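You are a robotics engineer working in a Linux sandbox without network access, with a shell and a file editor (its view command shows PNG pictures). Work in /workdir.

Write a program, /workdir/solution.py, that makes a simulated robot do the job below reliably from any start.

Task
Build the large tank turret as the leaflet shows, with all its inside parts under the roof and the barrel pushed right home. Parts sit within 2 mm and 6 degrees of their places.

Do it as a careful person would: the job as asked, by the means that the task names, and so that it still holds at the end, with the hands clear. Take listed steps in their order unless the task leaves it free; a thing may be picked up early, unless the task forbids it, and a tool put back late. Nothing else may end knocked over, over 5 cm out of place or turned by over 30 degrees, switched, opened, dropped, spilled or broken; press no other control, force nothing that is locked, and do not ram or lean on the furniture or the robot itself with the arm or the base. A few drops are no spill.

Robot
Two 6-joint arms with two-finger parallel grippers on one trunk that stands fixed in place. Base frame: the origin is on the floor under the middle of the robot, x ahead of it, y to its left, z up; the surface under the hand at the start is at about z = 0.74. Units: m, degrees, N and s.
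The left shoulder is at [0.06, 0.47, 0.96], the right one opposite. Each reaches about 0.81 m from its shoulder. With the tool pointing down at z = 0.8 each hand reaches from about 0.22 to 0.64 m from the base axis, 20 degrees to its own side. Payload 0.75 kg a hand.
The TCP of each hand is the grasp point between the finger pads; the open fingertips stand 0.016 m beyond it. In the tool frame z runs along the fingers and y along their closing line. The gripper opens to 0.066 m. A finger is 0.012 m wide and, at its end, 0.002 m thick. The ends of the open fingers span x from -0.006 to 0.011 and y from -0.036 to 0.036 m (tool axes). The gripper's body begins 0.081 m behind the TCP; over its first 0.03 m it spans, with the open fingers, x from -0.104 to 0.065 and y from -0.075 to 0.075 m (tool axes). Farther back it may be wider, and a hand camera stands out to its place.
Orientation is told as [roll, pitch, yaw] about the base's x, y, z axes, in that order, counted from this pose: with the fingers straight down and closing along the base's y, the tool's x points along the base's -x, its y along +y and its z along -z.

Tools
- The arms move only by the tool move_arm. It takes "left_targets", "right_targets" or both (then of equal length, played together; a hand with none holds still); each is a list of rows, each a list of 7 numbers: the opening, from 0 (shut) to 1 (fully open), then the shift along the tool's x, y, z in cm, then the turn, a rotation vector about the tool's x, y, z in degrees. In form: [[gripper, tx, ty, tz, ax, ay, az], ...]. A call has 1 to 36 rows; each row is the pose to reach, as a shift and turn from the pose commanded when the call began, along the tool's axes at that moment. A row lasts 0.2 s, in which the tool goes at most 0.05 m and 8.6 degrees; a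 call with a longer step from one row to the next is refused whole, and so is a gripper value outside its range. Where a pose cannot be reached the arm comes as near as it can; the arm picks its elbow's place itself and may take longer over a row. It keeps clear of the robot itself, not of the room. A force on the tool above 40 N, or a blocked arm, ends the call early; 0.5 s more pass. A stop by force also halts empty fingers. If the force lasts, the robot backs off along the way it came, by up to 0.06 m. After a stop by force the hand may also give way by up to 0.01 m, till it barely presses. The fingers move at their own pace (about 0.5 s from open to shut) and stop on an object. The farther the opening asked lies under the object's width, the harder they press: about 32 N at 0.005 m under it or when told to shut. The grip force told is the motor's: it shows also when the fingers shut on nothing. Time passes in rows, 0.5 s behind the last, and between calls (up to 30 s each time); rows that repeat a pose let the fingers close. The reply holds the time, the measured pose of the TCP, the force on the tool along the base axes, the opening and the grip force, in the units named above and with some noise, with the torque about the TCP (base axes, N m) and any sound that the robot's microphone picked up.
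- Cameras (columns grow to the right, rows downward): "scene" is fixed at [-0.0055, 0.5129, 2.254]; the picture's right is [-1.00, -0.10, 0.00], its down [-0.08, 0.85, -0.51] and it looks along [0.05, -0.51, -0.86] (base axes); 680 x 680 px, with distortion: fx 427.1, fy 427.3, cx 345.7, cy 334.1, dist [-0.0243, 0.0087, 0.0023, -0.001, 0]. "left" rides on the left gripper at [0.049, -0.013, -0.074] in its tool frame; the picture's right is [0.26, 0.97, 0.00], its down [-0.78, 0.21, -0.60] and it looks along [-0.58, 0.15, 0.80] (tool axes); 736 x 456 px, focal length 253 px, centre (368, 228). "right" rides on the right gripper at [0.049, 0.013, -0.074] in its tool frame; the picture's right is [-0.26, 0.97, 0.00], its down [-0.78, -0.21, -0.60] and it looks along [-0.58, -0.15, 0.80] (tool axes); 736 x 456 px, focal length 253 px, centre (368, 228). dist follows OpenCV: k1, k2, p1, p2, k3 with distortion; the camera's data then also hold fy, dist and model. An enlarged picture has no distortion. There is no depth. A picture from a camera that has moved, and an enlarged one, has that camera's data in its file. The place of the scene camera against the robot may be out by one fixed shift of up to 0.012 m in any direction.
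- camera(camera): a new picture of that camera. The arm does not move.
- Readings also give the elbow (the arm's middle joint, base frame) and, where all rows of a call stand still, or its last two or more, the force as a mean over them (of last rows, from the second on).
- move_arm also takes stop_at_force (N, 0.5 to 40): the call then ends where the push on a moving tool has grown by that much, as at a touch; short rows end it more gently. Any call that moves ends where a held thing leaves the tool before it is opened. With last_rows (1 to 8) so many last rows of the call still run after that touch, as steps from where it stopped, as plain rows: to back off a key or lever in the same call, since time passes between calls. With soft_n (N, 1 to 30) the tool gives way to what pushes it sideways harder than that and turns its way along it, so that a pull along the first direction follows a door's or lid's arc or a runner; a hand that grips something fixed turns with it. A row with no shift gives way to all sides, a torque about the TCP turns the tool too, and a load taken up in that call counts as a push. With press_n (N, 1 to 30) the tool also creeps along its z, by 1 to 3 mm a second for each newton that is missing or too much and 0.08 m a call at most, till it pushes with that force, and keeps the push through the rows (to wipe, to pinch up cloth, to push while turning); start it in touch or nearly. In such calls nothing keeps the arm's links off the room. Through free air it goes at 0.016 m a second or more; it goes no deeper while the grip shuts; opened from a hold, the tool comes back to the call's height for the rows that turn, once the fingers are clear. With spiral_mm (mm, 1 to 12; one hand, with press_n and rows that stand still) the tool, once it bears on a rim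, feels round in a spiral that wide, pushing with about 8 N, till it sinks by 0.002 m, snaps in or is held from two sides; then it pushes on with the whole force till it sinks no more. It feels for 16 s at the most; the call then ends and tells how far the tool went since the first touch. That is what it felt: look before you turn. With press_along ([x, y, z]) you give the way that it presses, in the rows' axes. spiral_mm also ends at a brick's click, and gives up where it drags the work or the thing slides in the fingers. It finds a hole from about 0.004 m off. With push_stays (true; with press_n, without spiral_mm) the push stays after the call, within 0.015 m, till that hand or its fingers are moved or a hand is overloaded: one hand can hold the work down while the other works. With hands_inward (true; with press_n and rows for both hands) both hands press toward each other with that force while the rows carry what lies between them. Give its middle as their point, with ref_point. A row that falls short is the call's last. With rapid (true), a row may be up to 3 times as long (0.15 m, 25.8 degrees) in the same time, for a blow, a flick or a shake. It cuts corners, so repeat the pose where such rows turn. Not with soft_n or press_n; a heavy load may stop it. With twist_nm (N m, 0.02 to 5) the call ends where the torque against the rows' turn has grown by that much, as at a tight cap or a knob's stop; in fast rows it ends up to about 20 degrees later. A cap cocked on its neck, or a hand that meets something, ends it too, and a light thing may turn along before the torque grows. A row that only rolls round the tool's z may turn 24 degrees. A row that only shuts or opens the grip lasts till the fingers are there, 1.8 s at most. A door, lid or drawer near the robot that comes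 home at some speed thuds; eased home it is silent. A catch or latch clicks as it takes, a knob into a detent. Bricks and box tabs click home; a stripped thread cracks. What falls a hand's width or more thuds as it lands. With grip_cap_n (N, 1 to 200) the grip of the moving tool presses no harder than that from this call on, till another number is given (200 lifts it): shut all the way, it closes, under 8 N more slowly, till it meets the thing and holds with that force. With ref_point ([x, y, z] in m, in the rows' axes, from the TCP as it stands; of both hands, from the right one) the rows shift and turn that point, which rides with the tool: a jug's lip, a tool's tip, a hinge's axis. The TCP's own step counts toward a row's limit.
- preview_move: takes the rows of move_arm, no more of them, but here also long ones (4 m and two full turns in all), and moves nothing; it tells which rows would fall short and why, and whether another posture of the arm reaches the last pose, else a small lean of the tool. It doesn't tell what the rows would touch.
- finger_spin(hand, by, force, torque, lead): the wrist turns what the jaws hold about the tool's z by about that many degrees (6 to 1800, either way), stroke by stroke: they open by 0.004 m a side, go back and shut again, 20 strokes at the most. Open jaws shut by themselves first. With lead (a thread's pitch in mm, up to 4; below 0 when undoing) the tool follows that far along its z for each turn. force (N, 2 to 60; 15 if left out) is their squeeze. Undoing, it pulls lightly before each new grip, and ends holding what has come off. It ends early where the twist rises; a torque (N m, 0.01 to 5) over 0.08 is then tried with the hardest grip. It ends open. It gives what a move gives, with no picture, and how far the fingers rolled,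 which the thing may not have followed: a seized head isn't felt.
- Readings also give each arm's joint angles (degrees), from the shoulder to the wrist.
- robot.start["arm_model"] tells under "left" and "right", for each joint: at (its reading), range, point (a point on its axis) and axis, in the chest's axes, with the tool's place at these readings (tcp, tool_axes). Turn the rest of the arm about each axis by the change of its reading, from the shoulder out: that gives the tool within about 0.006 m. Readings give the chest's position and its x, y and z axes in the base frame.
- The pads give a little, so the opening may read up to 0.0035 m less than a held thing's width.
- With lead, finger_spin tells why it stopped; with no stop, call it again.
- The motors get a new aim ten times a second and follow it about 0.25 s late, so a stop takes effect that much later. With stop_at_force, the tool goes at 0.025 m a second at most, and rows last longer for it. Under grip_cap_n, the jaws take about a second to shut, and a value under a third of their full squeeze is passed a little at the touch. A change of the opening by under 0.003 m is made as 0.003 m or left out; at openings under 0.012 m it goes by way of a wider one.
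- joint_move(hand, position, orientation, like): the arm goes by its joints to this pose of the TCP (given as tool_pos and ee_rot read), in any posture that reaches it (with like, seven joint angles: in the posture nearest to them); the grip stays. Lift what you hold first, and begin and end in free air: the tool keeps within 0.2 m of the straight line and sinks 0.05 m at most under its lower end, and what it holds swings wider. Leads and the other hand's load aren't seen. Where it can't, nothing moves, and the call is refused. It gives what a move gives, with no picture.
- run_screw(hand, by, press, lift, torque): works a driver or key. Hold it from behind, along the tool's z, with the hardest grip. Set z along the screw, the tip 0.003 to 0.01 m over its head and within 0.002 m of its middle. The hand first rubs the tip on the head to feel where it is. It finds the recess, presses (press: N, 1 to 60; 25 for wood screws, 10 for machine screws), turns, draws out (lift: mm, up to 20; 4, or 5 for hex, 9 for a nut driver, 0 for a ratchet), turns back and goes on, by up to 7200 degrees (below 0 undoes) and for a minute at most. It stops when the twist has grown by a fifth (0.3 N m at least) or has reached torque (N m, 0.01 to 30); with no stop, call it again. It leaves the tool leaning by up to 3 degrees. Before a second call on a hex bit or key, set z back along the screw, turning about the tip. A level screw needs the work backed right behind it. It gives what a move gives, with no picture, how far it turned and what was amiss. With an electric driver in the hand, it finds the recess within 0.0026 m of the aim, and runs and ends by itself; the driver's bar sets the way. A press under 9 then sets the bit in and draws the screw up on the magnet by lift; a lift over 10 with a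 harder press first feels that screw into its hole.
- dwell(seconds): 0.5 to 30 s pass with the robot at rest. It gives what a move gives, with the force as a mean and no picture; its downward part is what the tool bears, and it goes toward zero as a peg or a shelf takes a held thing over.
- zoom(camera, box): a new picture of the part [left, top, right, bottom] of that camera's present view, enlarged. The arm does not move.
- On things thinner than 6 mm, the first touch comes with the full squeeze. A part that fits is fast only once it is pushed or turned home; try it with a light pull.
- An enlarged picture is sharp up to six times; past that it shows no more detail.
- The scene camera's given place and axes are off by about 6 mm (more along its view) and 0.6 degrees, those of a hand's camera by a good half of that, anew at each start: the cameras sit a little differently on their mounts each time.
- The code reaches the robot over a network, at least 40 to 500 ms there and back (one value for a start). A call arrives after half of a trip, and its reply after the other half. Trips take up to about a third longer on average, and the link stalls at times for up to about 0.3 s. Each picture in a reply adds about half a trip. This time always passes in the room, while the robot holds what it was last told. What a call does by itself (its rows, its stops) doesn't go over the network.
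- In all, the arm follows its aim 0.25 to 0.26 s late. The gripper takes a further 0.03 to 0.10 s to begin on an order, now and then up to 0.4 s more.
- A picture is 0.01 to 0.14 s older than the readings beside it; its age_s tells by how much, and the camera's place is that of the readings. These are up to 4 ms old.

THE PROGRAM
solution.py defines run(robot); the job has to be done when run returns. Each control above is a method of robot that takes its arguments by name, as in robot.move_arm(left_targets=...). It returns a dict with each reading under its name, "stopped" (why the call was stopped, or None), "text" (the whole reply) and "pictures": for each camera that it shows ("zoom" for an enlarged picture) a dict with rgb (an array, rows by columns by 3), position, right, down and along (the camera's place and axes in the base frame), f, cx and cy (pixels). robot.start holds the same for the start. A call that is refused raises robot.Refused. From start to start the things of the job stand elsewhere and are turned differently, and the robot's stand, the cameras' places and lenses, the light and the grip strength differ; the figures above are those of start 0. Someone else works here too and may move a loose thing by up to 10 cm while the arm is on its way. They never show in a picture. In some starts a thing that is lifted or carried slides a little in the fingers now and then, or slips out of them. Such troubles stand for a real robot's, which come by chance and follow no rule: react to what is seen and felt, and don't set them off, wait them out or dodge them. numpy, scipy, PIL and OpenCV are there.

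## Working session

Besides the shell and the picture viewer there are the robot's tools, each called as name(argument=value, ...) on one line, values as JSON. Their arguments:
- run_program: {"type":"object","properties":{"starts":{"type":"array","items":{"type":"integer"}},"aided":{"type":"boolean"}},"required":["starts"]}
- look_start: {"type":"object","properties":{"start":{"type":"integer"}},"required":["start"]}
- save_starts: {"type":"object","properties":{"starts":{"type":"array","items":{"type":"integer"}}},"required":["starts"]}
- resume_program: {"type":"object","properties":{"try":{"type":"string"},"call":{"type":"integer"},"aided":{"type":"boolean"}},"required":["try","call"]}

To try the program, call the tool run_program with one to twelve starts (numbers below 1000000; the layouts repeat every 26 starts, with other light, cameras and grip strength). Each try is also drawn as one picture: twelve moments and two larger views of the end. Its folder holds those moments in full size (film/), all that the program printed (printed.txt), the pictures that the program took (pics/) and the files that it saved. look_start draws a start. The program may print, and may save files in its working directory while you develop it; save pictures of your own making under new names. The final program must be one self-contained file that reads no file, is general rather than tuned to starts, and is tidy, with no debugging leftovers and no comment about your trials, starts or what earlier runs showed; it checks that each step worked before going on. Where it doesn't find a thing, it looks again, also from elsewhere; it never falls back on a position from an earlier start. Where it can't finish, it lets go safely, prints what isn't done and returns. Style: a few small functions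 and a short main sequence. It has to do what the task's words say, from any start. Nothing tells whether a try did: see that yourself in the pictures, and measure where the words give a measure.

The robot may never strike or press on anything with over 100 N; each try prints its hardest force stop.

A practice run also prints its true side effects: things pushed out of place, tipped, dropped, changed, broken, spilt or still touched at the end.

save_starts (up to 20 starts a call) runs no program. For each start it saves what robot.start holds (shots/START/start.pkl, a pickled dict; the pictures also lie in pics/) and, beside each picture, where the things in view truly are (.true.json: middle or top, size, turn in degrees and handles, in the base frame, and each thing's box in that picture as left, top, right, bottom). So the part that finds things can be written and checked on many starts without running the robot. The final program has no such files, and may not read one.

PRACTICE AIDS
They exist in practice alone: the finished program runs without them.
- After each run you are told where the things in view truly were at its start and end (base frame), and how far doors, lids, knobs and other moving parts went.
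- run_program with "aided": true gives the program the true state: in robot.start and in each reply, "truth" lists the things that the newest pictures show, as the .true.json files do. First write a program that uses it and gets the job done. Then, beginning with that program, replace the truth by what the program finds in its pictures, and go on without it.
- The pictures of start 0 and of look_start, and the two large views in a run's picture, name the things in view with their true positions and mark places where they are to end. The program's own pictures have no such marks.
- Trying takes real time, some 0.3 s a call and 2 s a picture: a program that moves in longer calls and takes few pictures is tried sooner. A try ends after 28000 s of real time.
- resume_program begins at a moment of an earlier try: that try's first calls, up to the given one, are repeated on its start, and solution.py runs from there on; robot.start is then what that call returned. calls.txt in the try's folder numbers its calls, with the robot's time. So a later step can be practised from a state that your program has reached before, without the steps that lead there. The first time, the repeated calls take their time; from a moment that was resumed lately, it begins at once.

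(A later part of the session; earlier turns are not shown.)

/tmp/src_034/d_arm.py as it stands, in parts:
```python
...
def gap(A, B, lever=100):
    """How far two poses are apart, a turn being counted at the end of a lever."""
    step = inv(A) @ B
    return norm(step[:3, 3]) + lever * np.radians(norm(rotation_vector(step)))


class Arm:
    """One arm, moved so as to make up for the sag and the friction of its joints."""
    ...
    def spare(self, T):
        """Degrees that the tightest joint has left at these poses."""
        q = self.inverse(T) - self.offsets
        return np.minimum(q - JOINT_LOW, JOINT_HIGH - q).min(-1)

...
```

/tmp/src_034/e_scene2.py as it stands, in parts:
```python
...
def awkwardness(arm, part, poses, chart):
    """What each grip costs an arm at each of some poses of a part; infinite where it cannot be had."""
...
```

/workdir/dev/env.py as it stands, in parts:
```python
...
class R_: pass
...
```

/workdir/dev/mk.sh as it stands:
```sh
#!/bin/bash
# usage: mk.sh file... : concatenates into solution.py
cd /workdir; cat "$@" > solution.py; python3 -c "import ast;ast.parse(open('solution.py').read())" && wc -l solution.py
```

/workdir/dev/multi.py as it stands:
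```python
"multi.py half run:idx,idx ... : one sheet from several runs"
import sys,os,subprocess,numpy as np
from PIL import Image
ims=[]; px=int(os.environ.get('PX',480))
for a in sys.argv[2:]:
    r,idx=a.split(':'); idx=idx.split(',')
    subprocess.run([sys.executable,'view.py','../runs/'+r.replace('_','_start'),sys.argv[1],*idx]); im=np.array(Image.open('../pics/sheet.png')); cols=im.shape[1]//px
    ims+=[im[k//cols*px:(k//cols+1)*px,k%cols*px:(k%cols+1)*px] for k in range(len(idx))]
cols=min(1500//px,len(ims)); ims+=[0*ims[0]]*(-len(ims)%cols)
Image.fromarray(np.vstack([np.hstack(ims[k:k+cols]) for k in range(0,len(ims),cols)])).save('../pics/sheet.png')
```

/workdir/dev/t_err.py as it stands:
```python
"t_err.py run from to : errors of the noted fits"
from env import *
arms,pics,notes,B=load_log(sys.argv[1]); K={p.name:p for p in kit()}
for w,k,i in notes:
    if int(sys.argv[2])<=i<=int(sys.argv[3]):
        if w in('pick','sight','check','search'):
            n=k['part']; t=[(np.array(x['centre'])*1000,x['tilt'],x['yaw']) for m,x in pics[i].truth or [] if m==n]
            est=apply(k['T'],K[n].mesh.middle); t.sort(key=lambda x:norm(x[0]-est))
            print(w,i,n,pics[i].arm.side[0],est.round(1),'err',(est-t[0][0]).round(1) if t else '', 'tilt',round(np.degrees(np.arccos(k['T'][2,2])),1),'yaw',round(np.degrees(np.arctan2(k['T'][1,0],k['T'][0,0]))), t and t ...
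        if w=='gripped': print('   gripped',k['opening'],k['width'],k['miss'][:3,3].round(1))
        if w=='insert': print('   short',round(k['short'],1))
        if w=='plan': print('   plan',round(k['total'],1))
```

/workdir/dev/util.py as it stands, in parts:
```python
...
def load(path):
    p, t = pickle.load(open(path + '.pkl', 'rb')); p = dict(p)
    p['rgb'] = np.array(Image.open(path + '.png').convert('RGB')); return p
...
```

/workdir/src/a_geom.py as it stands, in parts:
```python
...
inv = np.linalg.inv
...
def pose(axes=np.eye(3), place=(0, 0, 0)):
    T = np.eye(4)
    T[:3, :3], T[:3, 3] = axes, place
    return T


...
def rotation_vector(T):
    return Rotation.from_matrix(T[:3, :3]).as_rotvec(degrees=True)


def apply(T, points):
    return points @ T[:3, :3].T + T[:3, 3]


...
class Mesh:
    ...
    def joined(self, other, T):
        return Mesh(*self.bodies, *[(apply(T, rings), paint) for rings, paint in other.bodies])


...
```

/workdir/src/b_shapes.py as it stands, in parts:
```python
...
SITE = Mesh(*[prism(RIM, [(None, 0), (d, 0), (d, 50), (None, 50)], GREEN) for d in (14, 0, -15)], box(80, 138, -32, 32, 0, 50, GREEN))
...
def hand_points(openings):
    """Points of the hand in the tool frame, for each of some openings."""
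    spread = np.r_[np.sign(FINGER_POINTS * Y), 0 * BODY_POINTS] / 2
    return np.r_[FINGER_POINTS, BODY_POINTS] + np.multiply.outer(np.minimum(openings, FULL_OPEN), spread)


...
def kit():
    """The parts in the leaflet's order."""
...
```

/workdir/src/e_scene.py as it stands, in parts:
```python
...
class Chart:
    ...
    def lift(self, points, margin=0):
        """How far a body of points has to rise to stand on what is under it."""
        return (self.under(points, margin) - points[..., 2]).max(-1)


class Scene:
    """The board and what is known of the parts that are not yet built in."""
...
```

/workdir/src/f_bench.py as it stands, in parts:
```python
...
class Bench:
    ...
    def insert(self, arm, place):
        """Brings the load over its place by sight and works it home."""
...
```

run_program(starts=[29,31,36,37,38,40,41,42,43,44,46,49], aided=true)

```text
start 29: the program ran to its end; ended at 1648 s after 711 calls; force stops 0; side effects: none; picture: runs/036_start29/film.png
truly, at the start (base frame, m): model breech middle [0.441, 0.353, 0.766], turned -99.0 degrees; model radio middle [0.631, 0.194, 0.761], turned 58.0 degrees; stowage rack middle [0.327, 0.108, 0.761], turned -73.0 degrees; round turret seat middle [0.441, 0.091, 0.761], turned -50.0 degrees; round turret seat middle [0.435, 0.047, 0.761], turned -13.0 degrees; turret roof middle [0.566, 0.35, 0.76], turned -116.0 degrees; turret cupola middle [0.517, -0.288, 0.759], turned 120.0 degrees; wide cupola hatch middle [0.512, -0.358, 0.758], turned 96.0 degrees; small roof hatch middle [0.536, -0.172, 0.757], turned -116.0 degrees; turret mantlet middle [0.577, -0.111, 0.763], turned 11.0 degrees; model barrel middle [0.349, -0.062, 0.754], turned 72.0 degrees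; turret project board middle [0.485, 0.0, 0.752], turned -90.0 degrees; large turret shell middle [0.54, 0.049, 0.773], turned -90.0 degrees
truly, at the end (base frame, m): turret roof middle [0.391, 0.204, 0.804], turned -110.0 degrees; turret cupola middle [0.416, 0.197, 0.81], turned -110.0 degrees; wide cupola hatch middle [0.416, 0.197, 0.825], turned -171.0 degrees; small roof hatch middle [0.363, 0.207, 0.808], turned 71.0 degrees; turret mantlet middle [0.354, 0.1, 0.775], turned -110.0 degrees; model barrel middle [0.317, -0.003, 0.769], turned -110.0 degrees; large turret shell middle [0.39, 0.199, 0.773], turned -110.0 degrees
the left arm was stopped: stopped in row 6 (left hand): the held thing left the tool; the commanded pose is now the measured one
the breech is no longer where it was
[] 143

start 31: the program ran to its end; ended at 1414 s after 675 calls; force stops 0; side effects: none; picture: runs/036_start31/film.png
truly, at the start (base frame, m): model breech middle [0.352, 0.376, 0.766], turned -109.0 degrees; model radio middle [0.445, 0.271, 0.761], turned 24.0 degrees; stowage rack middle [0.304, 0.187, 0.753], turned 8.0 degrees; round turret seat middle [0.427, 0.499, 0.756], turned 106.0 degrees; round turret seat middle [0.387, 0.098, 0.761], turned 105.0 degrees; turret roof middle [0.554, 0.422, 0.76], turned -118.0 degrees; turret cupola middle [0.51, -0.317, 0.759], turned 172.0 degrees; wide cupola hatch middle [0.527, -0.213, 0.758], turned -158.0 degrees; small roof hatch middle [0.325, -0.229, 0.754], turned 31.0 degrees; turret mantlet middle [0.556, -0.052, 0.763], turned 121.0 degrees; model barrel middle [0.403, -0.143, 0.754], turned -171.0 degrees; turret project board middle [0.485, 0.05, 0.752], turned -90.0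 degrees; large turret shell middle [0.54, 0.099, 0.773], turned -90.0 degrees
truly, at the end (base frame, m): turret roof middle [0.423, 0.22, 0.804], turned -109.0 degrees; turret cupola middle [0.449, 0.214, 0.81], turned -169.0 degrees; wide cupola hatch middle [0.448, 0.214, 0.825], turned -126.0 degrees; small roof hatch middle [0.394, 0.223, 0.808], turned -108.0 degrees; turret mantlet middle [0.387, 0.115, 0.775], turned -109.0 degrees; model barrel middle [0.352, 0.012, 0.768], turned -109.0 degrees; large turret shell middle [0.421, 0.215, 0.773], turned -109.0 degrees; duster middle [0.581, -0.612, 0.756], its own corners [[0.523, -0.676, 0.741], [0.483, -0.604, 0.743], [0.667, -0.594, 0.741], [0.647, -0.681, 0.741]], 27% lying open
[] 120

start 36: the program ran to its end; ended at 1331 s after 603 calls; force stops 0; side effects: none; picture: runs/036_start36/film.png
truly, at the start (base frame, m): model breech middle [0.55, 0.25, 0.766], turned -17.0 degrees; model radio middle [0.383, 0.256, 0.761], turned 171.0 degrees; stowage rack middle [0.382, -0.132, 0.763], turned 47.0 degrees; round turret seat middle [0.358, 0.422, 0.761], turned -107.0 degrees; round turret seat middle [0.263, 0.337, 0.75], turned -96.0 degrees; turret roof middle [0.534, 0.398, 0.76], turned -105.0 degrees; turret cupola middle [0.424, -0.209, 0.759], turned 96.0 degrees; wide cupola hatch middle [0.407, -0.328, 0.758], turned -8.0 degrees; small roof hatch middle [0.276, -0.274, 0.754], turned -155.0 degrees; turret mantlet middle [0.339, -0.278, 0.763], turned 142.0 degrees; model barrel middle [0.323, -0.113, 0.764], turned -90.0 degrees; turret project board middle [0.435, 0.05, 0.752], turned -90.0 degrees; large turret shell middle [0.49, 0.099, 0.773],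 turned -90.0 degrees
truly, at the end (base frame, m): turret roof middle [0.339, 0.244, 0.804], turned -98.0 degrees; turret cupola middle [0.365, 0.243, 0.81], turned -97.0 degrees; wide cupola hatch middle [0.365, 0.243, 0.825], turned -117.0 degrees; small roof hatch middle [0.31, 0.242, 0.808], turned -100.0 degrees; turret mantlet middle [0.324, 0.134, 0.775], turned -98.0 degrees; model barrel middle [0.309, 0.026, 0.768], turned -98.0 degrees; large turret shell middle [0.338, 0.238, 0.773], turned -98.0 degrees; duster middle [0.531, -0.612, 0.756], its own corners [[0.473, -0.676, 0.741], [0.433, -0.604, 0.743], [0.618, -0.593, 0.741], [0.597, -0.681, 0.741]], 27% lying open; turret project board middle [0.435, 0.051, 0.752], turned -90.0 degrees
the radio is no longer where it was
[] 130

start 37: the program ran to its end; ended at 1526 s after 691 calls; force stops 0; side effects: none; picture: runs/036_start37/film.png
truly, at the start (base frame, m): model breech middle [0.383, 0.25, 0.766], turned 140.0 degrees; model radio middle [0.461, 0.227, 0.761], turned -40.0 degrees; stowage rack middle [0.453, 0.149, 0.763], turned 8.0 degrees; round turret seat middle [0.429, 0.541, 0.761], turned -110.0 degrees; turret roof middle [0.572, 0.49, 0.76], turned 62.0 degrees; turret cupola middle [0.475, -0.264, 0.755], turned -70.0 degrees; wide cupola hatch middle [0.585, -0.184, 0.758], turned 68.0 degrees; small roof hatch middle [0.373, -0.256, 0.75], turned -106.0 degrees; turret mantlet middle [0.362, 0.009, 0.755], turned 171.0 degrees; model barrel middle [0.423, -0.013, 0.764], turned -90.0 degrees; turret project board middle [0.535, 0.15, 0.752], turned -90.0 degrees; large turret shell middle [0.59, 0.199, 0.773], turned -90.0 degrees
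truly, at the end (base frame, m): turret roof middle [0.439, 0.211, 0.804], turned -119.0 degrees; turret cupola middle [0.464, 0.199, 0.81], turned -179.0 degrees; wide cupola hatch middle [0.463, 0.199, 0.825], turned 148.0 degrees; small roof hatch middle [0.412, 0.219, 0.808], turned 62.0 degrees; turret mantlet middle [0.385, 0.115, 0.775], turned -120.0 degrees; model barrel middle [0.331, 0.02, 0.769], turned -120.0 degrees; large turret shell middle [0.437, 0.207, 0.773], turned -120.0 degrees; turret project board middle [0.535, 0.15, 0.752], turned -90.0 degrees; duster middle [0.631, -0.512, 0.756], its own corners [[0.573, -0.576, 0.741], [0.533, -0.504, 0.743], [0.717, -0.494, 0.741], [0.697, -0.581, 0.741]], 27% lying open
[] 134

start 38: the program ran to its end; ended at 1318 s after 637 calls; force stops 0; side effects: none; picture: runs/036_start38/film.png
truly, at the start (base frame, m): model breech middle [0.393, 0.375, 0.766], turned 104.0 degrees; model radio middle [0.421, 0.059, 0.761], turned -41.0 degrees; stowage rack middle [0.643, 0.201, 0.763], turned -162.0 degrees; round turret seat middle [0.405, 0.204, 0.761], turned -166.0 degrees; round turret seat middle [0.401, 0.112, 0.761], turned -18.0 degrees; turret roof middle [0.604, 0.378, 0.76], turned -109.0 degrees; turret cupola middle [0.559, -0.364, 0.759], turned 157.0 degrees; wide cupola hatch middle [0.598, -0.25, 0.758], turned 51.0 degrees; small roof hatch middle [0.378, -0.27, 0.755], turned -86.0 degrees; turret mantlet middle [0.607, -0.107, 0.763], turned 60.0 degrees; model barrel middle [0.423, -0.163, 0.764], turned -90.0 degrees; turret project board middle [0.535, 0.0, 0.752], turned -90.0 degrees; large turret shell middle [0.59, 0.049, 0.773], turned -90.0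 degrees
truly, at the end (base frame, m): turret roof middle [0.444, 0.21, 0.804], turned -119.0 degrees; turret cupola middle [0.469, 0.198, 0.81], turned -179.0 degrees; wide cupola hatch middle [0.468, 0.198, 0.825], turned 53.0 degrees; small roof hatch middle [0.417, 0.218, 0.808], turned 61.0 degrees; turret mantlet middle [0.39, 0.114, 0.775], turned -119.0 degrees; model barrel middle [0.337, 0.018, 0.769], turned -119.0 degrees; large turret shell middle [0.442, 0.205, 0.773], turned -119.0 degrees
[] 117

start 40: the program ran to its end; ended at 422 s after 174 calls; force stops 0; side effects: none; picture: runs/036_start40/film.png
truly, at the start (base frame, m): model breech middle [0.44, 0.36, 0.766], turned 130.0 degrees; model radio middle [0.532, 0.207, 0.761], turned -149.0 degrees; stowage rack middle [0.432, 0.216, 0.763], turned 52.0 degrees; round turret seat middle [0.348, 0.378, 0.761], turned 48.0 degrees; round turret seat middle [0.434, -0.1, 0.761], turned -55.0 degrees; turret roof middle [0.575, 0.334, 0.76], turned -4.0 degrees; turret cupola middle [0.492, -0.224, 0.759], turned 28.0 degrees; wide cupola hatch middle [0.489, -0.336, 0.758], turned -73.0 degrees; small roof hatch middle [0.362, -0.285, 0.757], turned 140.0 degrees; turret mantlet middle [0.532, -0.111, 0.763], turned 177.0 degrees; model barrel middle [0.351, -0.107, 0.754], turned -65.0 degrees; large turret shell middle [0.54, 0.049, 0.773], turned -90.0 degrees; turret project board middle [0.485, 0.0, 0.752], turned -90.0 degrees
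truly, at the end (base frame, m): model breech middle [0.439, 0.36, 0.766], turned 130.0 degrees; model radio middle [0.532, 0.207, 0.761], turned -149.0 degrees; stowage rack middle [0.405, 0.149, 0.767], turned -111.0 degrees; turret roof middle [0.575, 0.334, 0.76], turned -4.0 degrees; turret cupola middle [0.492, -0.224, 0.759], turned 28.0 degrees; wide cupola hatch middle [0.489, -0.336, 0.758], turned -73.0 degrees; small roof hatch middle [0.362, -0.285, 0.757], turned 140.0 degrees; model barrel middle [0.417, -0.219, 0.754], turned -45.0 degrees; large turret shell middle [0.385, 0.093, 0.773], turned -110.0 degrees
there is no way to take the radio
there is no way to take the radio
there is no way to take the radio
there is no way to take the radio
there is no way to take the radio
there is no way to take the radio
there is no way to take the radio
there is no way to take the radio
there is no way to take the radio
giving up
['radio', 'seat', 'seat', 'breech', 'mantlet', 'roof', 'small hatch', 'cupola', 'wide hatch', 'barrel'] 107

start 41: the program ran to its end; ended at 1216 s after 587 calls; force stops 0; side effects: none; picture: runs/036_start41/film.png
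truly, at the start (base frame, m): model breech middle [0.444, 0.327, 0.766], turned 114.0 degrees; model radio middle [0.543, 0.166, 0.761], turned 156.0 degrees; stowage rack middle [0.447, 0.196, 0.763], turned 131.0 degrees; round turret seat middle [0.634, 0.144, 0.761], turned 42.0 degrees; round turret seat middle [0.591, -0.243, 0.761], turned 33.0 degrees; turret roof middle [0.666, 0.28, 0.76], turned 11.0 degrees; turret cupola middle [0.479, -0.326, 0.759], turned 81.0 degrees; wide cupola hatch middle [0.525, -0.424, 0.758], turned 154.0 degrees; small roof hatch middle [0.389, -0.419, 0.757], turned -76.0 degrees; turret mantlet middle [0.427, 0.04, 0.763], turned 121.0 degrees; model barrel middle [0.423, -0.213, 0.764], turned -90.0 degrees; turret project board middle [0.535, -0.05, 0.752], turned -90.0 degrees; large turret shell middle [0.59, -0.001, 0.773], turned -90.0 degrees
truly, at the end (base frame, m): turret roof middle [0.439, 0.183, 0.804], turned -121.0 degrees; turret cupola middle [0.463, 0.171, 0.81], turned 119.0 degrees; wide cupola hatch middle [0.463, 0.171, 0.825], turned 137.0 degrees; small roof hatch middle [0.412, 0.193, 0.808], turned -121.0 degrees; turret mantlet middle [0.383, 0.089, 0.775], turned -121.0 degrees; model barrel middle [0.423, -0.213, 0.764], turned -90.0 degrees; large turret shell middle [0.437, 0.179, 0.773], turned -121.0 degrees
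there is no way to take the barrel
there is no way to take the barrel
there is no way to take the barrel
there is no way to take the barrel
there is no way to take the barrel
there is no way to take the barrel
there is no way to take the barrel
there is no way to take the barrel
there is no way to take the barrel
giving up
['barrel'] 131

start 42: the program ran to its end; ended at 1738 s after 728 calls; force stops 0; side effects: none; picture: runs/036_start42/film.png
truly, at the start (base frame, m): model breech middle [0.381, 0.104, 0.766], turned 172.0 degrees; model radio middle [0.477, 0.215, 0.761], turned 101.0 degrees; stowage rack middle [0.476, -0.009, 0.763], turned -35.0 degrees; round turret seat middle [0.37, 0.178, 0.753], turned -80.0 degrees; round turret seat middle [0.491, 0.274, 0.761], turned -87.0 degrees; turret roof middle [0.661, 0.294, 0.76], turned -36.0 degrees; turret cupola middle [0.583, -0.361, 0.759], turned -38.0 degrees; wide cupola hatch middle [0.5, -0.458, 0.755], turned 121.0 degrees; small roof hatch middle [0.409, -0.414, 0.757], turned 57.0 degrees; turret mantlet middle [0.617, -0.24, 0.763], turned 81.0 degrees; model barrel middle [0.389, -0.095, 0.754], turned -100.0 degrees; turret project board middle [0.535, -0.05, 0.752], turned -90.0 degrees; large turret shell middle [0.59, -0.001, 0.773], turned -90.0 degrees
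truly, at the end (base frame, m): turret roof middle [0.452, 0.213, 0.804], turned -121.0 degrees; turret cupola middle [0.475, 0.201, 0.81], turned 0.0 degrees; wide cupola hatch middle [0.475, 0.201, 0.825], turned 53.0 degrees; small roof hatch middle [0.425, 0.222, 0.808], turned 57.0 degrees; turret mantlet middle [0.394, 0.119, 0.775], turned -121.0 degrees; model barrel middle [0.337, 0.026, 0.769], turned -122.0 degrees; large turret shell middle [0.449, 0.209, 0.773], turned -121.0 degrees
the fingers did not close on the small hatch
the small hatch is no longer where it was
[] 125

start 43: the program ran to its end; ended at 1466 s after 656 calls; force stops 0; side effects: none; picture: runs/036_start43/film.png
truly, at the start (base frame, m): model breech middle [0.365, 0.144, 0.766], turned -111.0 degrees; model radio middle [0.41, 0.374, 0.761], turned 3.0 degrees; stowage rack middle [0.365, 0.059, 0.763], turned 77.0 degrees; round turret seat middle [0.326, 0.0, 0.753], turned 11.0 degrees; round turret seat middle [0.357, 0.381, 0.761], turned 0.0 degrees; turret roof middle [0.573, 0.305, 0.76], turned -78.0 degrees; turret cupola middle [0.532, -0.315, 0.759], turned -25.0 degrees; wide cupola hatch middle [0.424, -0.438, 0.75], turned 14.0 degrees; small roof hatch middle [0.325, -0.258, 0.754], turned -58.0 degrees; turret mantlet middle [0.483, -0.098, 0.763], turned 155.0 degrees; model barrel middle [0.373, -0.163, 0.764], turned -90.0 degrees; turret project board middle [0.485, 0.0, 0.752], turned -90.0 degrees; large turret shell middle [0.54, 0.049, 0.773], turned -90.0 degrees
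truly, at the end (base frame, m): turret roof middle [0.393, 0.227, 0.804], turned -110.0 degrees; turret cupola middle [0.419, 0.22, 0.81], turned -170.0 degrees; wide cupola hatch middle [0.418, 0.22, 0.825], turned 114.0 degrees; small roof hatch middle [0.365, 0.231, 0.808], turned 70.0 degrees; turret mantlet middle [0.356, 0.123, 0.775], turned -110.0 degrees; model barrel middle [0.319, 0.019, 0.769], turned -110.0 degrees; large turret shell middle [0.391, 0.223, 0.773], turned -110.0 degrees
the fingers did not close on the small hatch
the fingers did not close on the small hatch
[] 132

start 44: the program ran to its end; ended at 1523 s after 656 calls; force stops 0; side effects: none; picture: runs/036_start44/film.png
truly, at the start (base frame, m): model breech middle [0.461, 0.392, 0.766], turned -120.0 degrees; model radio middle [0.324, 0.295, 0.758], turned -41.0 degrees; stowage rack middle [0.447, 0.219, 0.763], turned 155.0 degrees; round turret seat middle [0.322, 0.014, 0.753], turned 116.0 degrees; round turret seat middle [0.523, -0.089, 0.761], turned 13.0 degrees; turret roof middle [0.599, 0.311, 0.76], turned 172.0 degrees; turret cupola middle [0.534, -0.29, 0.759], turned -17.0 degrees; wide cupola hatch middle [0.462, -0.345, 0.758], turned -126.0 degrees; small roof hatch middle [0.355, -0.414, 0.75], turned -63.0 degrees; turret mantlet middle [0.423, 0.024, 0.763], turned -64.0 degrees; model barrel middle [0.39, -0.186, 0.754], turned -38.0 degrees; turret project board middle [0.485, 0.0, 0.752], turned -90.0 degrees; large turret shell middle [0.54, 0.049, 0.773], turned -90.0 degrees
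truly, at the end (base frame, m): turret roof middle [0.391, 0.216, 0.804], turned -108.0 degrees; turret cupola middle [0.416, 0.209, 0.81], turned -110.0 degrees; wide cupola hatch middle [0.416, 0.209, 0.825], turned -35.0 degrees; small roof hatch middle [0.363, 0.219, 0.808], turned 74.0 degrees; turret mantlet middle [0.357, 0.111, 0.775], turned -108.0 degrees; model barrel middle [0.323, 0.008, 0.769], turned -108.0 degrees; large turret shell middle [0.39, 0.211, 0.773], turned -108.0 degrees
the left arm was stopped: stopped in row 11 (left hand): the held thing left the tool; the commanded pose is now the measured one
[] 135

start 46: the program ran to its end; ended at 758 s after 330 calls; force stops 0; side effects: none; picture: runs/036_start46/film.png
truly, at the start (base frame, m): model breech middle [0.344, 0.175, 0.766], turned -3.0 degrees; model radio middle [0.321, 0.311, 0.758], turned 29.0 degrees; stowage rack middle [0.428, -0.025, 0.763], turned -123.0 degrees; round turret seat middle [0.414, 0.328, 0.761], turned -7.0 degrees; round turret seat middle [0.58, -0.159, 0.761], turned -95.0 degrees; turret roof middle [0.564, 0.295, 0.76], turned 65.0 degrees; turret cupola middle [0.455, -0.368, 0.759], turned -56.0 degrees; wide cupola hatch middle [0.539, -0.326, 0.758], turned 74.0 degrees; small roof hatch middle [0.327, -0.218, 0.754], turned -105.0 degrees; turret mantlet middle [0.446, -0.154, 0.763], turned -88.0 degrees; model barrel middle [0.373, -0.213, 0.764], turned -90.0 degrees; turret project board middle [0.485, -0.05, 0.752], turned -90.0 degrees; large turret shell middle [0.54, -0.001, 0.773], turned -90.0 degrees
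truly, at the end (base frame, m): model breech middle [0.368, 0.159, 0.77], turned -113.0 degrees; model radio middle [0.407, 0.16, 0.765], turned -113.0 degrees; stowage rack middle [0.406, 0.249, 0.767], turned -113.0 degrees; round turret seat middle [0.363, 0.224, 0.765], turned -78.0 degrees; round turret seat middle [0.418, 0.201, 0.765], turned -73.0 degrees; turret roof middle [0.564, 0.296, 0.76], turned 65.0 degrees; turret cupola middle [0.455, -0.367, 0.759], turned -55.0 degrees; wide cupola hatch middle [0.539, -0.325, 0.758], turned 74.0 degrees; small roof hatch middle [0.326, -0.218, 0.754], turned -104.0 degrees; turret mantlet middle [0.446, -0.153, 0.763], turned -88.0 degrees; model barrel middle [0.373, -0.213, 0.764], turned -90.0 degrees; large turret shell middle [0.383, 0.195, 0.773], turned -113.0 degrees
there is no way to take the mantlet
there is no way to take the mantlet
there is no way to take the mantlet
there is no way to take the mantlet
there is no way to take the mantlet
there is no way to take the mantlet
there is no way to take the mantlet
there is no way to take the mantlet
there is no way to take the mantlet
giving up
['mantlet', 'roof', 'small hatch', 'cupola', 'wide hatch', 'barrel'] 122

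start 49: the program ran to its end; ended at 1422 s after 649 calls; force stops 0; side effects: none; picture: runs/036_start49/film.png
truly, at the start (base frame, m): model breech middle [0.36, 0.285, 0.766], turned 87.0 degrees; model radio middle [0.32, 0.15, 0.757], turned -5.0 degrees; stowage rack middle [0.347, 0.07, 0.763], turned 0.0 degrees; round turret seat middle [0.577, -0.177, 0.761], turned -37.0 degrees; round turret seat middle [0.441, -0.007, 0.761], turned -10.0 degrees; turret roof middle [0.51, 0.272, 0.76], turned -69.0 degrees; turret cupola middle [0.551, -0.307, 0.759], turned -146.0 degrees; wide cupola hatch middle [0.469, -0.445, 0.758], turned -77.0 degrees; small roof hatch middle [0.327, -0.364, 0.754], turned 46.0 degrees; turret mantlet middle [0.428, -0.071, 0.763], turned 101.0 degrees; model barrel middle [0.373, -0.213, 0.764], turned -90.0 degrees; large turret shell middle [0.54, -0.001, 0.773], turned -90.0 degrees; turret project board middle [0.485, -0.05, 0.752], turned -90.0 degrees
truly, at the end (base frame, m): turret roof middle [0.395, 0.144, 0.804], turned -111.0 degrees; turret cupola middle [0.421, 0.136, 0.81], turned 129.0 degrees; wide cupola hatch middle [0.421, 0.136, 0.825], turned -126.0 degrees; small roof hatch middle [0.367, 0.148, 0.808], turned -110.0 degrees; turret mantlet middle [0.356, 0.041, 0.775], turned -111.0 degrees; model barrel middle [0.317, -0.061, 0.769], turned -111.0 degrees; large turret shell middle [0.394, 0.139, 0.773], turned -111.0 degrees
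the radio is no longer where it was
[] 125
```

```bash
cd /workdir/dev; python3 judge.py ../runs/036_start{29,31,36,37,38,42,43,44,49}; python3 events.py ../runs/036_start* | sed 's/\( !!#[0-9]* there is no way[a-z ]*!!\)\{2,\}/\1.../' | grep -v "^  [a-z ]*@[0-9]*:\( P\)*w* I-\?[01]\.[0-9] *$"; cat resume.py t_plan.py
```

```text
036_start29 . . . . . . . . cupol [0 -2 0] y0 t0 wide [0 -2 0] y-0 t0 .
036_start31 . . . . . . . . . . .
036_start36 . . . . . . . . . . .
036_start37 . . . . . . . . . . .
036_start38 . . . . . . . . . . .
036_start42 . . . . . . . . . . .
036_start43 . . . . . . . . . . .
036_start44 . . . . . . . . . . .
036_start49 . . . . . . . . . . .
036_start29: site3 P(rack) P(shell) sight#30[6.6mm 3deg s0.38] !!#30 the left arm was stopped: stopped in row 6 (left hand): the held thing left!! search#45(shell>shell 0.05) site0 P(shell) sight#48[6.1mm 4deg s0.44] sight#49[5.9mm 4deg s0.55]
  radio@185: P P pick#58[4.1mm 2deg s0.91]ww I5.0 w I-0.3 
  breech@308: P pick#74[23.5mm 180deg s0.10] !!#74 the breech is no longer where it was!! P I0.1 
  mantlet@369: P sight#96[6.4mm 2deg s0.75] P I0.3 
  roof@431: Pww I1.2  watch#108[4mm s0.38]
  small hatch@463: P pick#109[6.0mm 0deg s0.78] P I-0.3 
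  cupola@528: P P sight#121[0.6mm 9deg s0.53] I0.2 
  barrel@624: P sight#134[4.9mm 0deg s0.68] 18/-0 12/-0 10/-0 4/-0 -1/-0 -1/1 -1/4 -1/7 -1/9 watch#139[4mm s0.37] check#139[1.9mm 0deg s0.69]
036_start31: site6 P(radio) P(seat) P(shell) sight#33[5.4mm 3deg s0.29] sight#34[6.2mm 6deg s0.51]
  rack@117: P P sight#39[5.1mm 11deg s0.20] sight#40[4.8mm 10deg s0.49] P I-0.0 
  seat@217: P P sight#56[4.7mm 0deg s0.69] I0.3 
  mantlet@334: P P pick#72[5.7mm 1deg s0.48] I0.2 
  small hatch@431: P sight#84[3.9mm 9deg s0.55] Pw I-0.2 
  barrel@599: P 20/1 16/1 11/1 7/1 3/1 -1/1 -1/3 -2/6 -1/9 -2/12 check#113[2.5mm 0deg s0.73]
036_start36: site3 P(radio) pick#26[22.1mm 179deg s0.06] !!#26 the radio is no longer where it was!! site0 P(shell) sight#43[6.6mm 5deg s0.52] sight#44[6.8mm 4deg s0.52]
  seat@190: P P pick#61[5.1mm 0deg s0.51] sight#62[5.4mm 0deg s0.32] sight#63[7.2mm 0deg s0.86]w I0.3 
  small hatch@377: P P pick#93[4.6mm 1deg s0.70]w I0.0 
  barrel@525: P 21/-1 17/-1 11/-1 7/-1 4/-1 -1/-1 -1/2 -1/4 -1/7 -1/8 watch#120[5mm s0.37] check#120[2.2mm 0deg s0.68]
036_start37: site12 P(rack) P(radio) P(breech) P(barrel) P(shell) sight#39[8.1mm 5deg s0.54] sight#40[5.0mm 3deg s0.55]
  small hatch@391: P Pwww I2.9 www I2.5 www I2.1 
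  barrel@568: P P P 19/-0 14/-0 10/-0 7/-0 -0/-0 -1/-0 -1/3 -1/7 -1/10 -1/12
036_start38: site6 P(seat) P(seat) P(shell) sight#33[9.7mm 7deg s0.33] sight#34[3.0mm 7deg s0.43]
  small hatch@388: P pick#77[6.4mm 1deg s0.67] P pick#80[5.1mm 2deg s0.77]w I0.3 
  cupola@443: P sight#86[2.4mm 8deg s0.57] Pw I0.9 
  barrel@552: P watch#103[4mm s0.39] watch#104[5mm s0.50] sight#104[6.1mm 0deg s0.46] watch#105[5mm s0.39] watch#106[4mm s0.51] 19/-0 15/-0 10/-0 7/-0 3/-0 -1/-0 -1/2 -0/6 -0/9 -0/12 watch#107[5mm s0.39] check#107[1.6mm 0deg s0.47]
036_start40: search#24(rack>radio 0.29) search#25(rack>rack 0.23) site25 P(barrel) P(shell) sight#30[7.1mm 2deg s0.33] sight#31[1.8mm 6deg s0.55]
  rack@105: P pick#32[1.7mm 179deg s0.43] P I-0.2 
  radio@137: !!#37 there is no way to take the radio!!...
036_start41: site5 P(rack) P(mantlet) P(shell)
  rack@130: P watch#37[4mm s0.50] I0.3 
  barrel@551: !!#97 there is no way to take the barrel!!...
036_start42: site13 P(radio) P(seat) P(seat) P(breech) P(shell)
  rack@159: P watch#43[4mm s0.61] I0.0 
  radio@194: Pwwww I1.2  watch#50[3mm s0.50]
  mantlet@315: P Pwwwwww I18.6  sight#73[1.2mm 11deg s0.53] watch#73[8mm s0.36]wwwwwwww I0.3 
  small hatch@444: P !!#81 the fingers did not close on the small hatch!! P pick#82[18.5mm 153deg s0.03] !!#82 the small hatch is no longer where it was!! P Pw I0.1 
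  cupola@545: P sight#107[0.1mm 14deg s0.49] P I-0.5 
  barrel@659: P 19/0 14/0 9/0 6/0 1/0 -0/2 0/5 -0/8 -0/12 check#128[1.8mm 0deg s0.42]
036_start43: site3 P(rack) P(breech) P(shell) sight#33[6.6mm 3deg s0.45] sight#34[5.3mm 5deg s0.53]
  rack@131: P pick#35[23.5mm 98deg s0.22] P pick#36[20.6mm 98deg s0.47] Pw I-0.1 
  small hatch@385: P !!#76 the fingers did not close on the small hatch!! P !!#77 the fingers did not close on the small hatch!! P Pwww I1.5 
  cupola@480: P sight#88[5.6mm 4deg s0.65] P I-0.1 
  barrel@580: P 20/-0 16/-0 11/-0 8/-0 5/-0 4/3 3/5 2/8 1/10
036_start44: site3 P(rack) P(shell) sight#30[6.9mm 4deg s0.44] !!#30 the left arm was stopped: stopped in row 11 (left hand): the held thing lef!! search#45(shell>shell 0.06) site0 P(shell) sight#48[5.5mm 4deg s0.28] sight#49[6.4mm 6deg s0.59]
  breech@304: P sight#75[4.1mm 5deg s0.68] I-0.4 
  cupola@477: P P pick#103[2.5mm 8deg s0.56] sight#105[0.2mm 8deg s0.49] I-0.3 
  barrel@573: P watch#121[3mm s0.50] 18/-0 15/-0 8/-0 5/-0 0/-0 -0/1 -0/4 -0/7 -0/10
036_start46: search#19(mantlet>mantlet 0.25) site3 P(breech) P(shell) sight#30[5.1mm 2deg s0.31]
  mantlet@284: P pick#60[14.0mm 0deg s0.78] P pick#61[17.9mm 4deg s0.29] P pick#62[3.6mm 89deg s0.30] !!#62 there is no way to take the mantlet!!...
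036_start49: site9 P(rack) P(radio) P(shell) sight#33[6.0mm 2deg s0.30] sight#34[2.4mm 6deg s0.56]
  radio@157: P pick#40[23.3mm 180deg s0.06] !!#40 the radio is no longer where it was!! Pw I0.2 
  cupola@459: P P I-0.4  check#105[2.0mm 0deg s0.26]
  barrel@571: P sight#117[4.1mm 0deg s0.43] 17/-0 14/-0 12/-0 5/-0 2/-0 -1/-0 -0/3 -1/6 -1/9 watch#120[4mm s0.40]
"resume.py run name xfile : builds a solution that restores the state saved before part `name` (seat2 for the second seat)"
import sys,pickle,base64,glob,os
run,name,x=sys.argv[1:4]
L=pickle.load(open(f'/workdir/runs/{run}/log.pkl','rb'))
S=[k for w,k in L['log'] if w=='state' and k['name']==name.rstrip('2')][-1 if name.endswith('2') else 0]
code=f'''

import base64
STATE = pickle.loads(base64.b64decode({base64.b64encode(pickle.dumps(S))!r}))
FIRST = pickle.loads(base64.b64decode({base64.b64encode(pickle.dumps({s:{k:v for k,v in d.items() if k!='rgb'} for s,d in L['start']['pictures'].items()}))!r}))


def restore(robot):
    robot.start = dict(robot.start, pictures={{s: dict(d, rgb=np.zeros((456, 736, 3), 'u1')) for s, d in FIRST.items()}})
    spy = Spy(robot); spy.calls = STATE['call']; bench = Bench(spy)
    for a, v in zip(bench.arms, STATE['arms']):
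        vars(a).update(v)
    bench.scene = Scene(STATE['board'], bench.parts); bench.busy = bench.arms[STATE['busy']]
    if STATE['site'] is not None: bench.reserved = [(SITE, STATE['site'])]
    for p, T, loose in zip(bench.parts, STATE['poses'], STATE['loose']):
        p.pose = T
        if not loose:
            rel = inv(bench.turret.pose) @ T
            bench.turret.mesh = bench.turret.mesh.joined(p.mesh, min(p.places, key=lambda P: gap(P, rel))); bench.scene.parts.remove(p)
    bench.last_seen = bench.turret.pose; bench.rounds = 1
    return bench
'''
open('/tmp/restore.py','w').write(code)
os.system(f'/workdir/dev/mk.sh src/*.py dev/logger.py /tmp/restore.py dev/{x}.py'); print('call',S['call'])
from env import *
def lean(T): return np.degrees(np.arccos(min(1,-T[2,2])))
def do(S,arms,p,goals,fitters,res):
    out=''
    for _ in range(5):
        try: arm,k,T,done=plan(S,arms,p,goals,fitters,res)
        except Trouble: return out+' FAIL!!!'
        out+=f" {arm.side[0].upper()}{lean(p.pose@p.grips[k]):.0f}>{lean(T@p.grips[k]):.0f}/w{p.widths[k]:.0f}" + (f"({NOTES[-1][1]['total']:.0f})" if NOTES[-1][1]['total']>7 and not out else '')
        p.pose=T
        if done: return out
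    return out+' LOOP'
for n in map(int,sys.argv[1:]):
    t0=time.time(); arms,S=truth_scene(n); site=choose_site(S,arms); res=[(SITE,site)]
    print(n,'board',S.board[:2,3].round(),'site',site[:2,3].round(),round(np.degrees(np.arctan2(site[1,0],site[0,0]))),'cost',round(NOTES[-1][1]['cost'],1),end=' | ')
    for p in in_the_way(S,arms,site): print('clear',p.name+do(S,arms,p,None,arms,res),end='; ')
    shell=S.parts[0]; print('shell'+do(S,arms,shell,site[None],arms,()),end='; '); shell.pose=site
    for p in S.parts[1:]:
        if p.pose is None: p.pose=site@p.places[0]; print(p.name,'?',end='; ')
        else: print(p.name[:5]+do(S,arms,p,site@p.places,arms[1:] if p.name=='barrel' else arms[:1],res),end='; ')
        shell.mesh=shell.mesh.joined(p.mesh,p.places[0]); S.parts.remove(p)
    print(round(time.time()-t0),'s')
```

```bash
cd /workdir/dev; python3 t_err.py ../runs/036_start40 14 37; python3 t_err.py ../runs/036_start46 19 19;  python3 t_err.py ../runs/036_start46 59 62; PX=375 python3 multi.py 60 036_40:24,25,32,33 036_46:19,60,61,62
```

```text
search 14 roof l [580.5 337.2 761.4] err [5.5 3.2 1.4] tilt 0.3 yaw -4 (0, -4.0) 0.46 lean 0
search 15 shell l [547.7  51.7 773.2] err [7.7 2.7 0.2] tilt 0.3 yaw -90 (0, -90.0) 0.48 lean 15
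search 16 barrel r [ 358.6 -106.4  754.4] err [7.6 0.6 0.4] tilt 90.3 yaw 118 (1, -65.0) 0.71 lean 0
search 17 cupola r [ 497.4 -335.   759.7] err [   5.4 -111.     0.7] tilt 0.2 yaw 0 (0, 28.0) 0.67 lean 0
search 18 cupola r [ 500.4 -222.8  759.5] err [8.4 1.2 0.5] tilt 0.4 yaw 48 (0, 28.0) 0.53 lean 0
search 19 mantlet r [ 540.2 -109.4  763.7] err [8.2 1.6 0.7] tilt 16.9 yaw 177 (16, 177.0) 0.57 lean 5
search 20 small hatch r [ 370.4 -284.2  757.6] err [8.4 0.8 0.6] tilt 0.1 yaw 140 (0, 140.0) 0.65 lean 0
search 21 breech l [444.7 361.9 767.5] err [4.7 1.9 1.5] tilt 0.2 yaw 130 (0, 130.0) 0.57 lean 0
search 22 seat r [441.8 -98.6 761.4] err [7.8 1.4 0.4] tilt 0.1 yaw 17 (0, -55.0) 0.53 lean 0
search 23 seat l [353.  379.6 761.5] err [5.  1.6 0.5] tilt 0.1 yaw 17 (0, 48.0) 0.61 lean 0
search 24 rack l [428.6 227.3 756.4] err [-3.4 11.3 -6.6] tilt 90.0 yaw 142 (0, 52.0) 0.29 lean 0
search 25 rack l [438.2 218.6 763.3] err [6.2 2.6 0.3] tilt 83.7 yaw -113 (0, 52.0) 0.23 lean 0
   plan 10.5
   plan inf
   plan 10.5
   plan inf
   plan 10.5
   plan inf
   plan 10.4
   plan inf
   plan 2.3
   plan 2.3
pick 26 barrel r [ 358.5 -106.6  754.4] err [7.5 0.4 0.4] tilt 90.6 yaw 110 (1, -65.0) 0.84 lean 0
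   gripped 11.5 12.3 [0.7 0.1 0.5]
sight 27 barrel r [ 359.9 -105.   774.1] err [7.9 1.  0.1] tilt 90.5 yaw 112 (1, -65.0) 0.8 lean 0
sight 28 barrel r [ 423.3 -219.1  764.6] err [8.3 1.9 0.6] tilt 90.6 yaw 162 (1, -46.0) 0.86 lean 1
   plan 2.3
pick 29 shell l [547.3  52.  774.1] err [7.3 3.  1.1] tilt 0.3 yaw -90 (0, -90.0) 0.55 lean 19
   gripped 6.5 6 [-1.2  1.3 -1.3]
sight 30 shell l [545.7  54.  783.6] err [6.7 3.  2.6] tilt 1.9 yaw -90 (5, -90.0) 0.33 lean 18
sight 31 shell l [391.5  95.  784.8] err [6.5 2.  0.8] tilt 6.2 yaw -109 (6, -110.0) 0.55 lean 18
   plan 15.7
pick 32 rack l [437.1 217.6 764.2] err [5.1 1.6 1.2] tilt 0.3 yaw 52 (0, 52.0) 0.43 lean 40
   plan 4.6
pick 33 rack l [438.1 218.1 763.5] err [6.1 2.1 0.5] tilt 0.2 yaw 52 (0, 52.0) 0.47 lean 8
   gripped 24.2 25.5 [ 0.5 -0.4  0.2]
sight 34 rack l [437.2 219.7 784. ] err [7.2 1.7 1. ] tilt 0.5 yaw 52 (0, 52.0) 0.44 lean 8
sight 35 rack l [411.5 150.5 823.9] err [5.5 1.5 0.9] tilt 0.4 yaw -110 (0, -110.0) 0.49 lean 8
sight 36 rack l [411.  150.7 777.1] err [6.  1.7 1.1] tilt 0.1 yaw -110 (0, -110.0) 0.43 lean 8
   short -0.2
check 37 rack l [411.1 151.2 767.9] err [6.1 2.2 0.9] tilt 1.0 yaw -110 (0, -111.0) 0.35 lean 8
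   plan inf
   plan inf
   plan inf
   plan inf
   plan inf
   plan inf
   plan inf
   plan inf
   plan inf
search 19 mantlet r [ 441.  -160.3  776.2] err [-5.  -6.3 13.2] tilt 15.4 yaw -89 (16, -88.0) 0.25 lean 1
check 59 breech l [371.1 154.7 770.1] err [ 3.1 -4.3  0.1] tilt 1.0 yaw -113 (0, -113.0) 0.56 lean 1
   plan 7.1
pick 60 mantlet r [ 445.  -157.5  763.1] err [-1.  -4.5  0.1] tilt 15.7 yaw -89 (16, -88.0) 0.78 lean 7
   plan 11.4
pick 61 mantlet r [ 440.5 -168.7  776.3] err [ -5.5 -15.7  13.3] tilt 16.0 yaw -85 (16, -88.0) 0.29 lean 16
   plan 9.3
pick 62 mantlet r [ 444.1 -168.8  776.8] err [ -1.9 -15.8  13.8] tilt 90.0 yaw -89 (16, -88.0) 0.3 lean 16
   plan inf
   plan inf
   plan inf
   plan inf
   plan inf
   plan inf
   plan inf
   plan inf
   plan inf
```

View /workdir/pics/sheet.png

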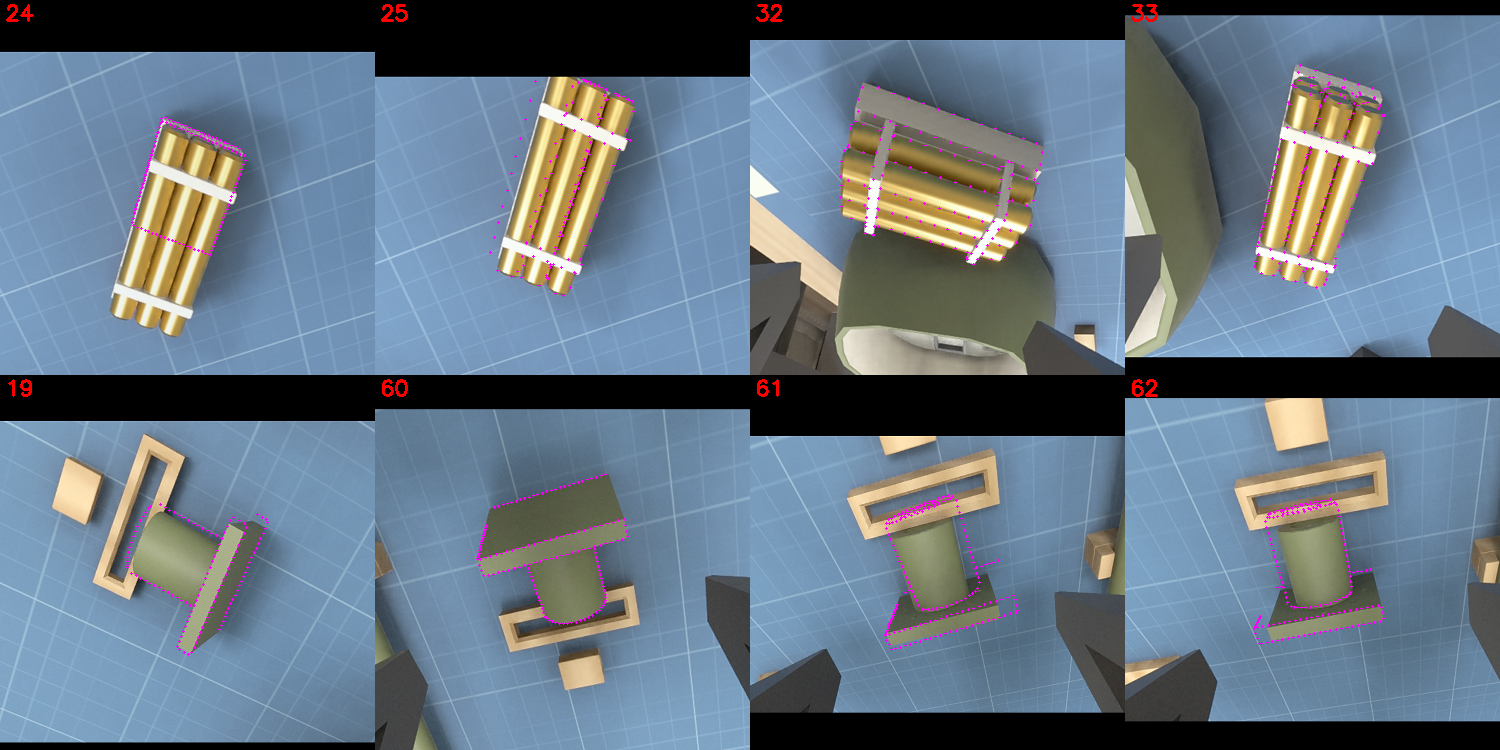

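```bash
cd /workdir/dev; cat >> env.py <<'EOF'
def state_scene(f,name):
    "arms and scene as saved before a part"
    L=pickle.load(open(f+'/log.pkl','rb')); r=R_(); r.start=L['start']; arms=[Arm(r,s) for s in ('left','right')]; parts=kit()
    St=[k for w,k in L['log'] if w=='state' and k['name']==name][0]
    for a,v in zip(arms,St['arms']): vars(a).update(v)
    S=Scene(St['board'],parts); turret=parts[0]
    for p,T,loose in zip(parts,St['poses'],St['loose']):
        p.pose=T
        if not loose:
            rel=inv(turret.pose)@T; turret.mesh=turret.mesh.joined(p.mesh,min(p.places,key=lambda P:gap(P,rel))); S.parts.remove(p)
    return arms,S,[(SITE,St['site'])] if St['site'] is not None else []
EOF
cat > /tmp/t.py <<'EOF'
import sys; sys.path.insert(0,'/workdir/dev')
from env import *
arms,S,res=state_scene('/workdir/runs/036_start41','barrel'); p=S.parts[1]; t=S.parts[0]
print(S.board[:3,3],t.pose[:3,3],rotation_vector(t.pose),p.pose)
chart=S.chart(p)
for a in arms:
    c=awkwardness(a,p,p.pose[None],chart)[0]; print(a.side,'start',np.isfinite(c).sum(),c.min(),a.offsets)
    g=awkwardness(a,p,t.pose@p.places,chart); print('goal',np.isfinite(g).sum(),g.min(), (g+c).min())
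    tools=p.pose@p.grips; ok=tools[:,2,2]<-.55
    print(' down',ok.sum(),'spare',a.spare(tools[ok]).round(), 'lift',np.array([chart.lift(apply(T,hand_points(17.3))) for T in tools[ok]]).round())
EOF
python3 /tmp/t.py
```

```text
[536.71 -51.86 748.16] [441.9  182.8  749.04] [   0.69   -0.25 -121.23] [[   0.      1.     -0.    423.7 ]
 [   0.     -0.     -1.   -110.4 ]
 [  -1.      0.     -0.    764.86]
 [   0.      0.      0.      1.  ]]
left start 0 inf [-0.4  -0.32  0.27  0.78 -1.33  3.06]
goal 511 0.5337530546889867 inf
 down 154 spare [-13. -13. -13. -13. -13. -14. -14. -15. -16. -16. -17. -12. -12. -12. -12. -12. -13. -13. -14. -15. -15. -17. -11. -11. -11. -12. -12. -12. -13. -13. -14. -15. -16. -11. -11. -11. -11. -11. -12.
 -12. -13. -14. -15. -10. -11. -11. -11. -12. -12. -12. -13. -13. -11. -15.  -2. -12. -12. -12. -12. -12. -13. -13. -14.  -2. -15.   2. -13. -13. -13. -13. -14. -14.  -5. -15.   1. -16.  -3. -13.
 -13. -13. -13. -13. -14. -14. -15. -15. -17. -16. -12. -12. -12. -12. -12. -13. -13. -14. -14. -16. -15. -11. -11. -11. -11. -12. -12. -13. -14. -14. -16. -15. -11. -11. -11. -11. -11. -12. -12.
 -14. -14. -15. -15. -11. -11. -11. -11. -12. -12. -13. -14. -14.  -3. -15. -12. -12. -12. -12. -12. -13. -13.  -3. -14.   1. -16. -13. -13. -13. -14. -14.  -8. -14.   0. -15.  -2. -16.] lift [ 7.  7.  8.  9.  9.  8. 10.  7. 12.  6. 31.  9.  8.  9.  7. 10.  7. 10.  8. 11.  8. 20.  7.  7.  8.  7.  8.  7.  9.  6.  9.  6.  8.  6.  5.  6.  5.  7.  5.  7.  5.  8.  4.  8.  7.  7.  8.  7.  9.
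  7.  9.  6.  9.  6. 10.  9.  8. 10.  8. 10.  8. 11.  8. 11.  8. 12. 10. 10.  8.  9.  9.  8. 10.  7. 11.  6. 24.  7.  8.  7.  9.  9. 10.  8. 10. 13. 11. 33.  9.  9.  8. 10.  7. 10.  7. 11.  8.  9.
 21.  7.  8.  7.  8.  7.  9.  7.  9.  6.  7.  8.  6.  6.  5.  7.  5.  7.  5.  8.  5.  8.  4.  7.  8.  7.  9.  7.  9.  7.  9.  6. 10.  6.  9. 10.  8. 10.  8. 11.  8. 11.  8. 11. 13. 10.  8. 10.  9.
  9. 10.  8. 10.  7. 11. 25.]
right start 0 inf [-0.31 -0.13 -0.12  0.28  0.73  1.62]
goal 455 0.8270082881056953 inf
 down 154 spare [  8.  12.   3.  15.  -4.  17. -15.  18. -16.  19. -17.  16.  19.  12.  21.   7.  23.  -1.  24. -15.  23. -16.  22.  25.  18.  27.  14.  28.   8.  28.   0.  27. -14.  27.  30.  24.  24.  19.  20.
  13.  20.   6.  24.  -2.  27.  18.  27.  11.  23.   7.  17.  10.  11.  18.   3.  18.   8.  29.  -2.  25.  -6.  20.   3.  13.  -6.   5.  14.   3.  25.  -7.  26. -30.  21.  -3.  14.   7.   7.   9.
   4.  12.  -2.  15. -14.  17. -16.  18. -17.  19.  16.  13.  19.   8.  22.   1.  23. -10.  24. -16.  23.  23.  19.  25.  15.  27.   9.  28.   2.  28.  -9.  27.  28.  24.  30.  20.  24.  15.  20.
   8.  20.  -0.  24.  26.  22.  17.  19.  10.  17.   7.  12.  10.   4.  18.  11.   7.   7.   6.  -3.   5.  -6.   5.   3.   6.  15.  -9. -12.  -2. -14.  -8.  -9. -28.  -7.  -3.  -4.   7.] lift [ 7.  7.  8.  9.  9.  8. 10.  7. 12.  6. 31.  9.  8.  9.  7. 10.  7. 10.  8. 11.  8. 20.  7.  7.  8.  7.  8.  7.  9.  6.  9.  6.  8.  6.  5.  6.  5.  7.  5.  7.  5.  8.  4.  8.  7.  7.  8.  7.  9.
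  7.  9.  6.  9.  6. 10.  9.  8. 10.  8. 10.  8. 11.  8. 11.  8. 12. 10. 10.  8.  9.  9.  8. 10.  7. 11.  6. 24.  7.  8.  7.  9.  9. 10.  8. 10. 13. 11. 33.  9.  9.  8. 10.  7. 10.  7. 11.  8.  9.
 21.  7.  8.  7.  8.  7.  9.  7.  9.  6.  7.  8.  6.  6.  5.  7.  5.  7.  5.  8.  5.  8.  4.  7.  8.  7.  9.  7.  9.  7.  9.  6. 10.  6.  9. 10.  8. 10.  8. 11.  8. 11.  8. 11. 13. 10.  8. 10.  9.
  9. 10.  8. 10.  7. 11. 25.]
```

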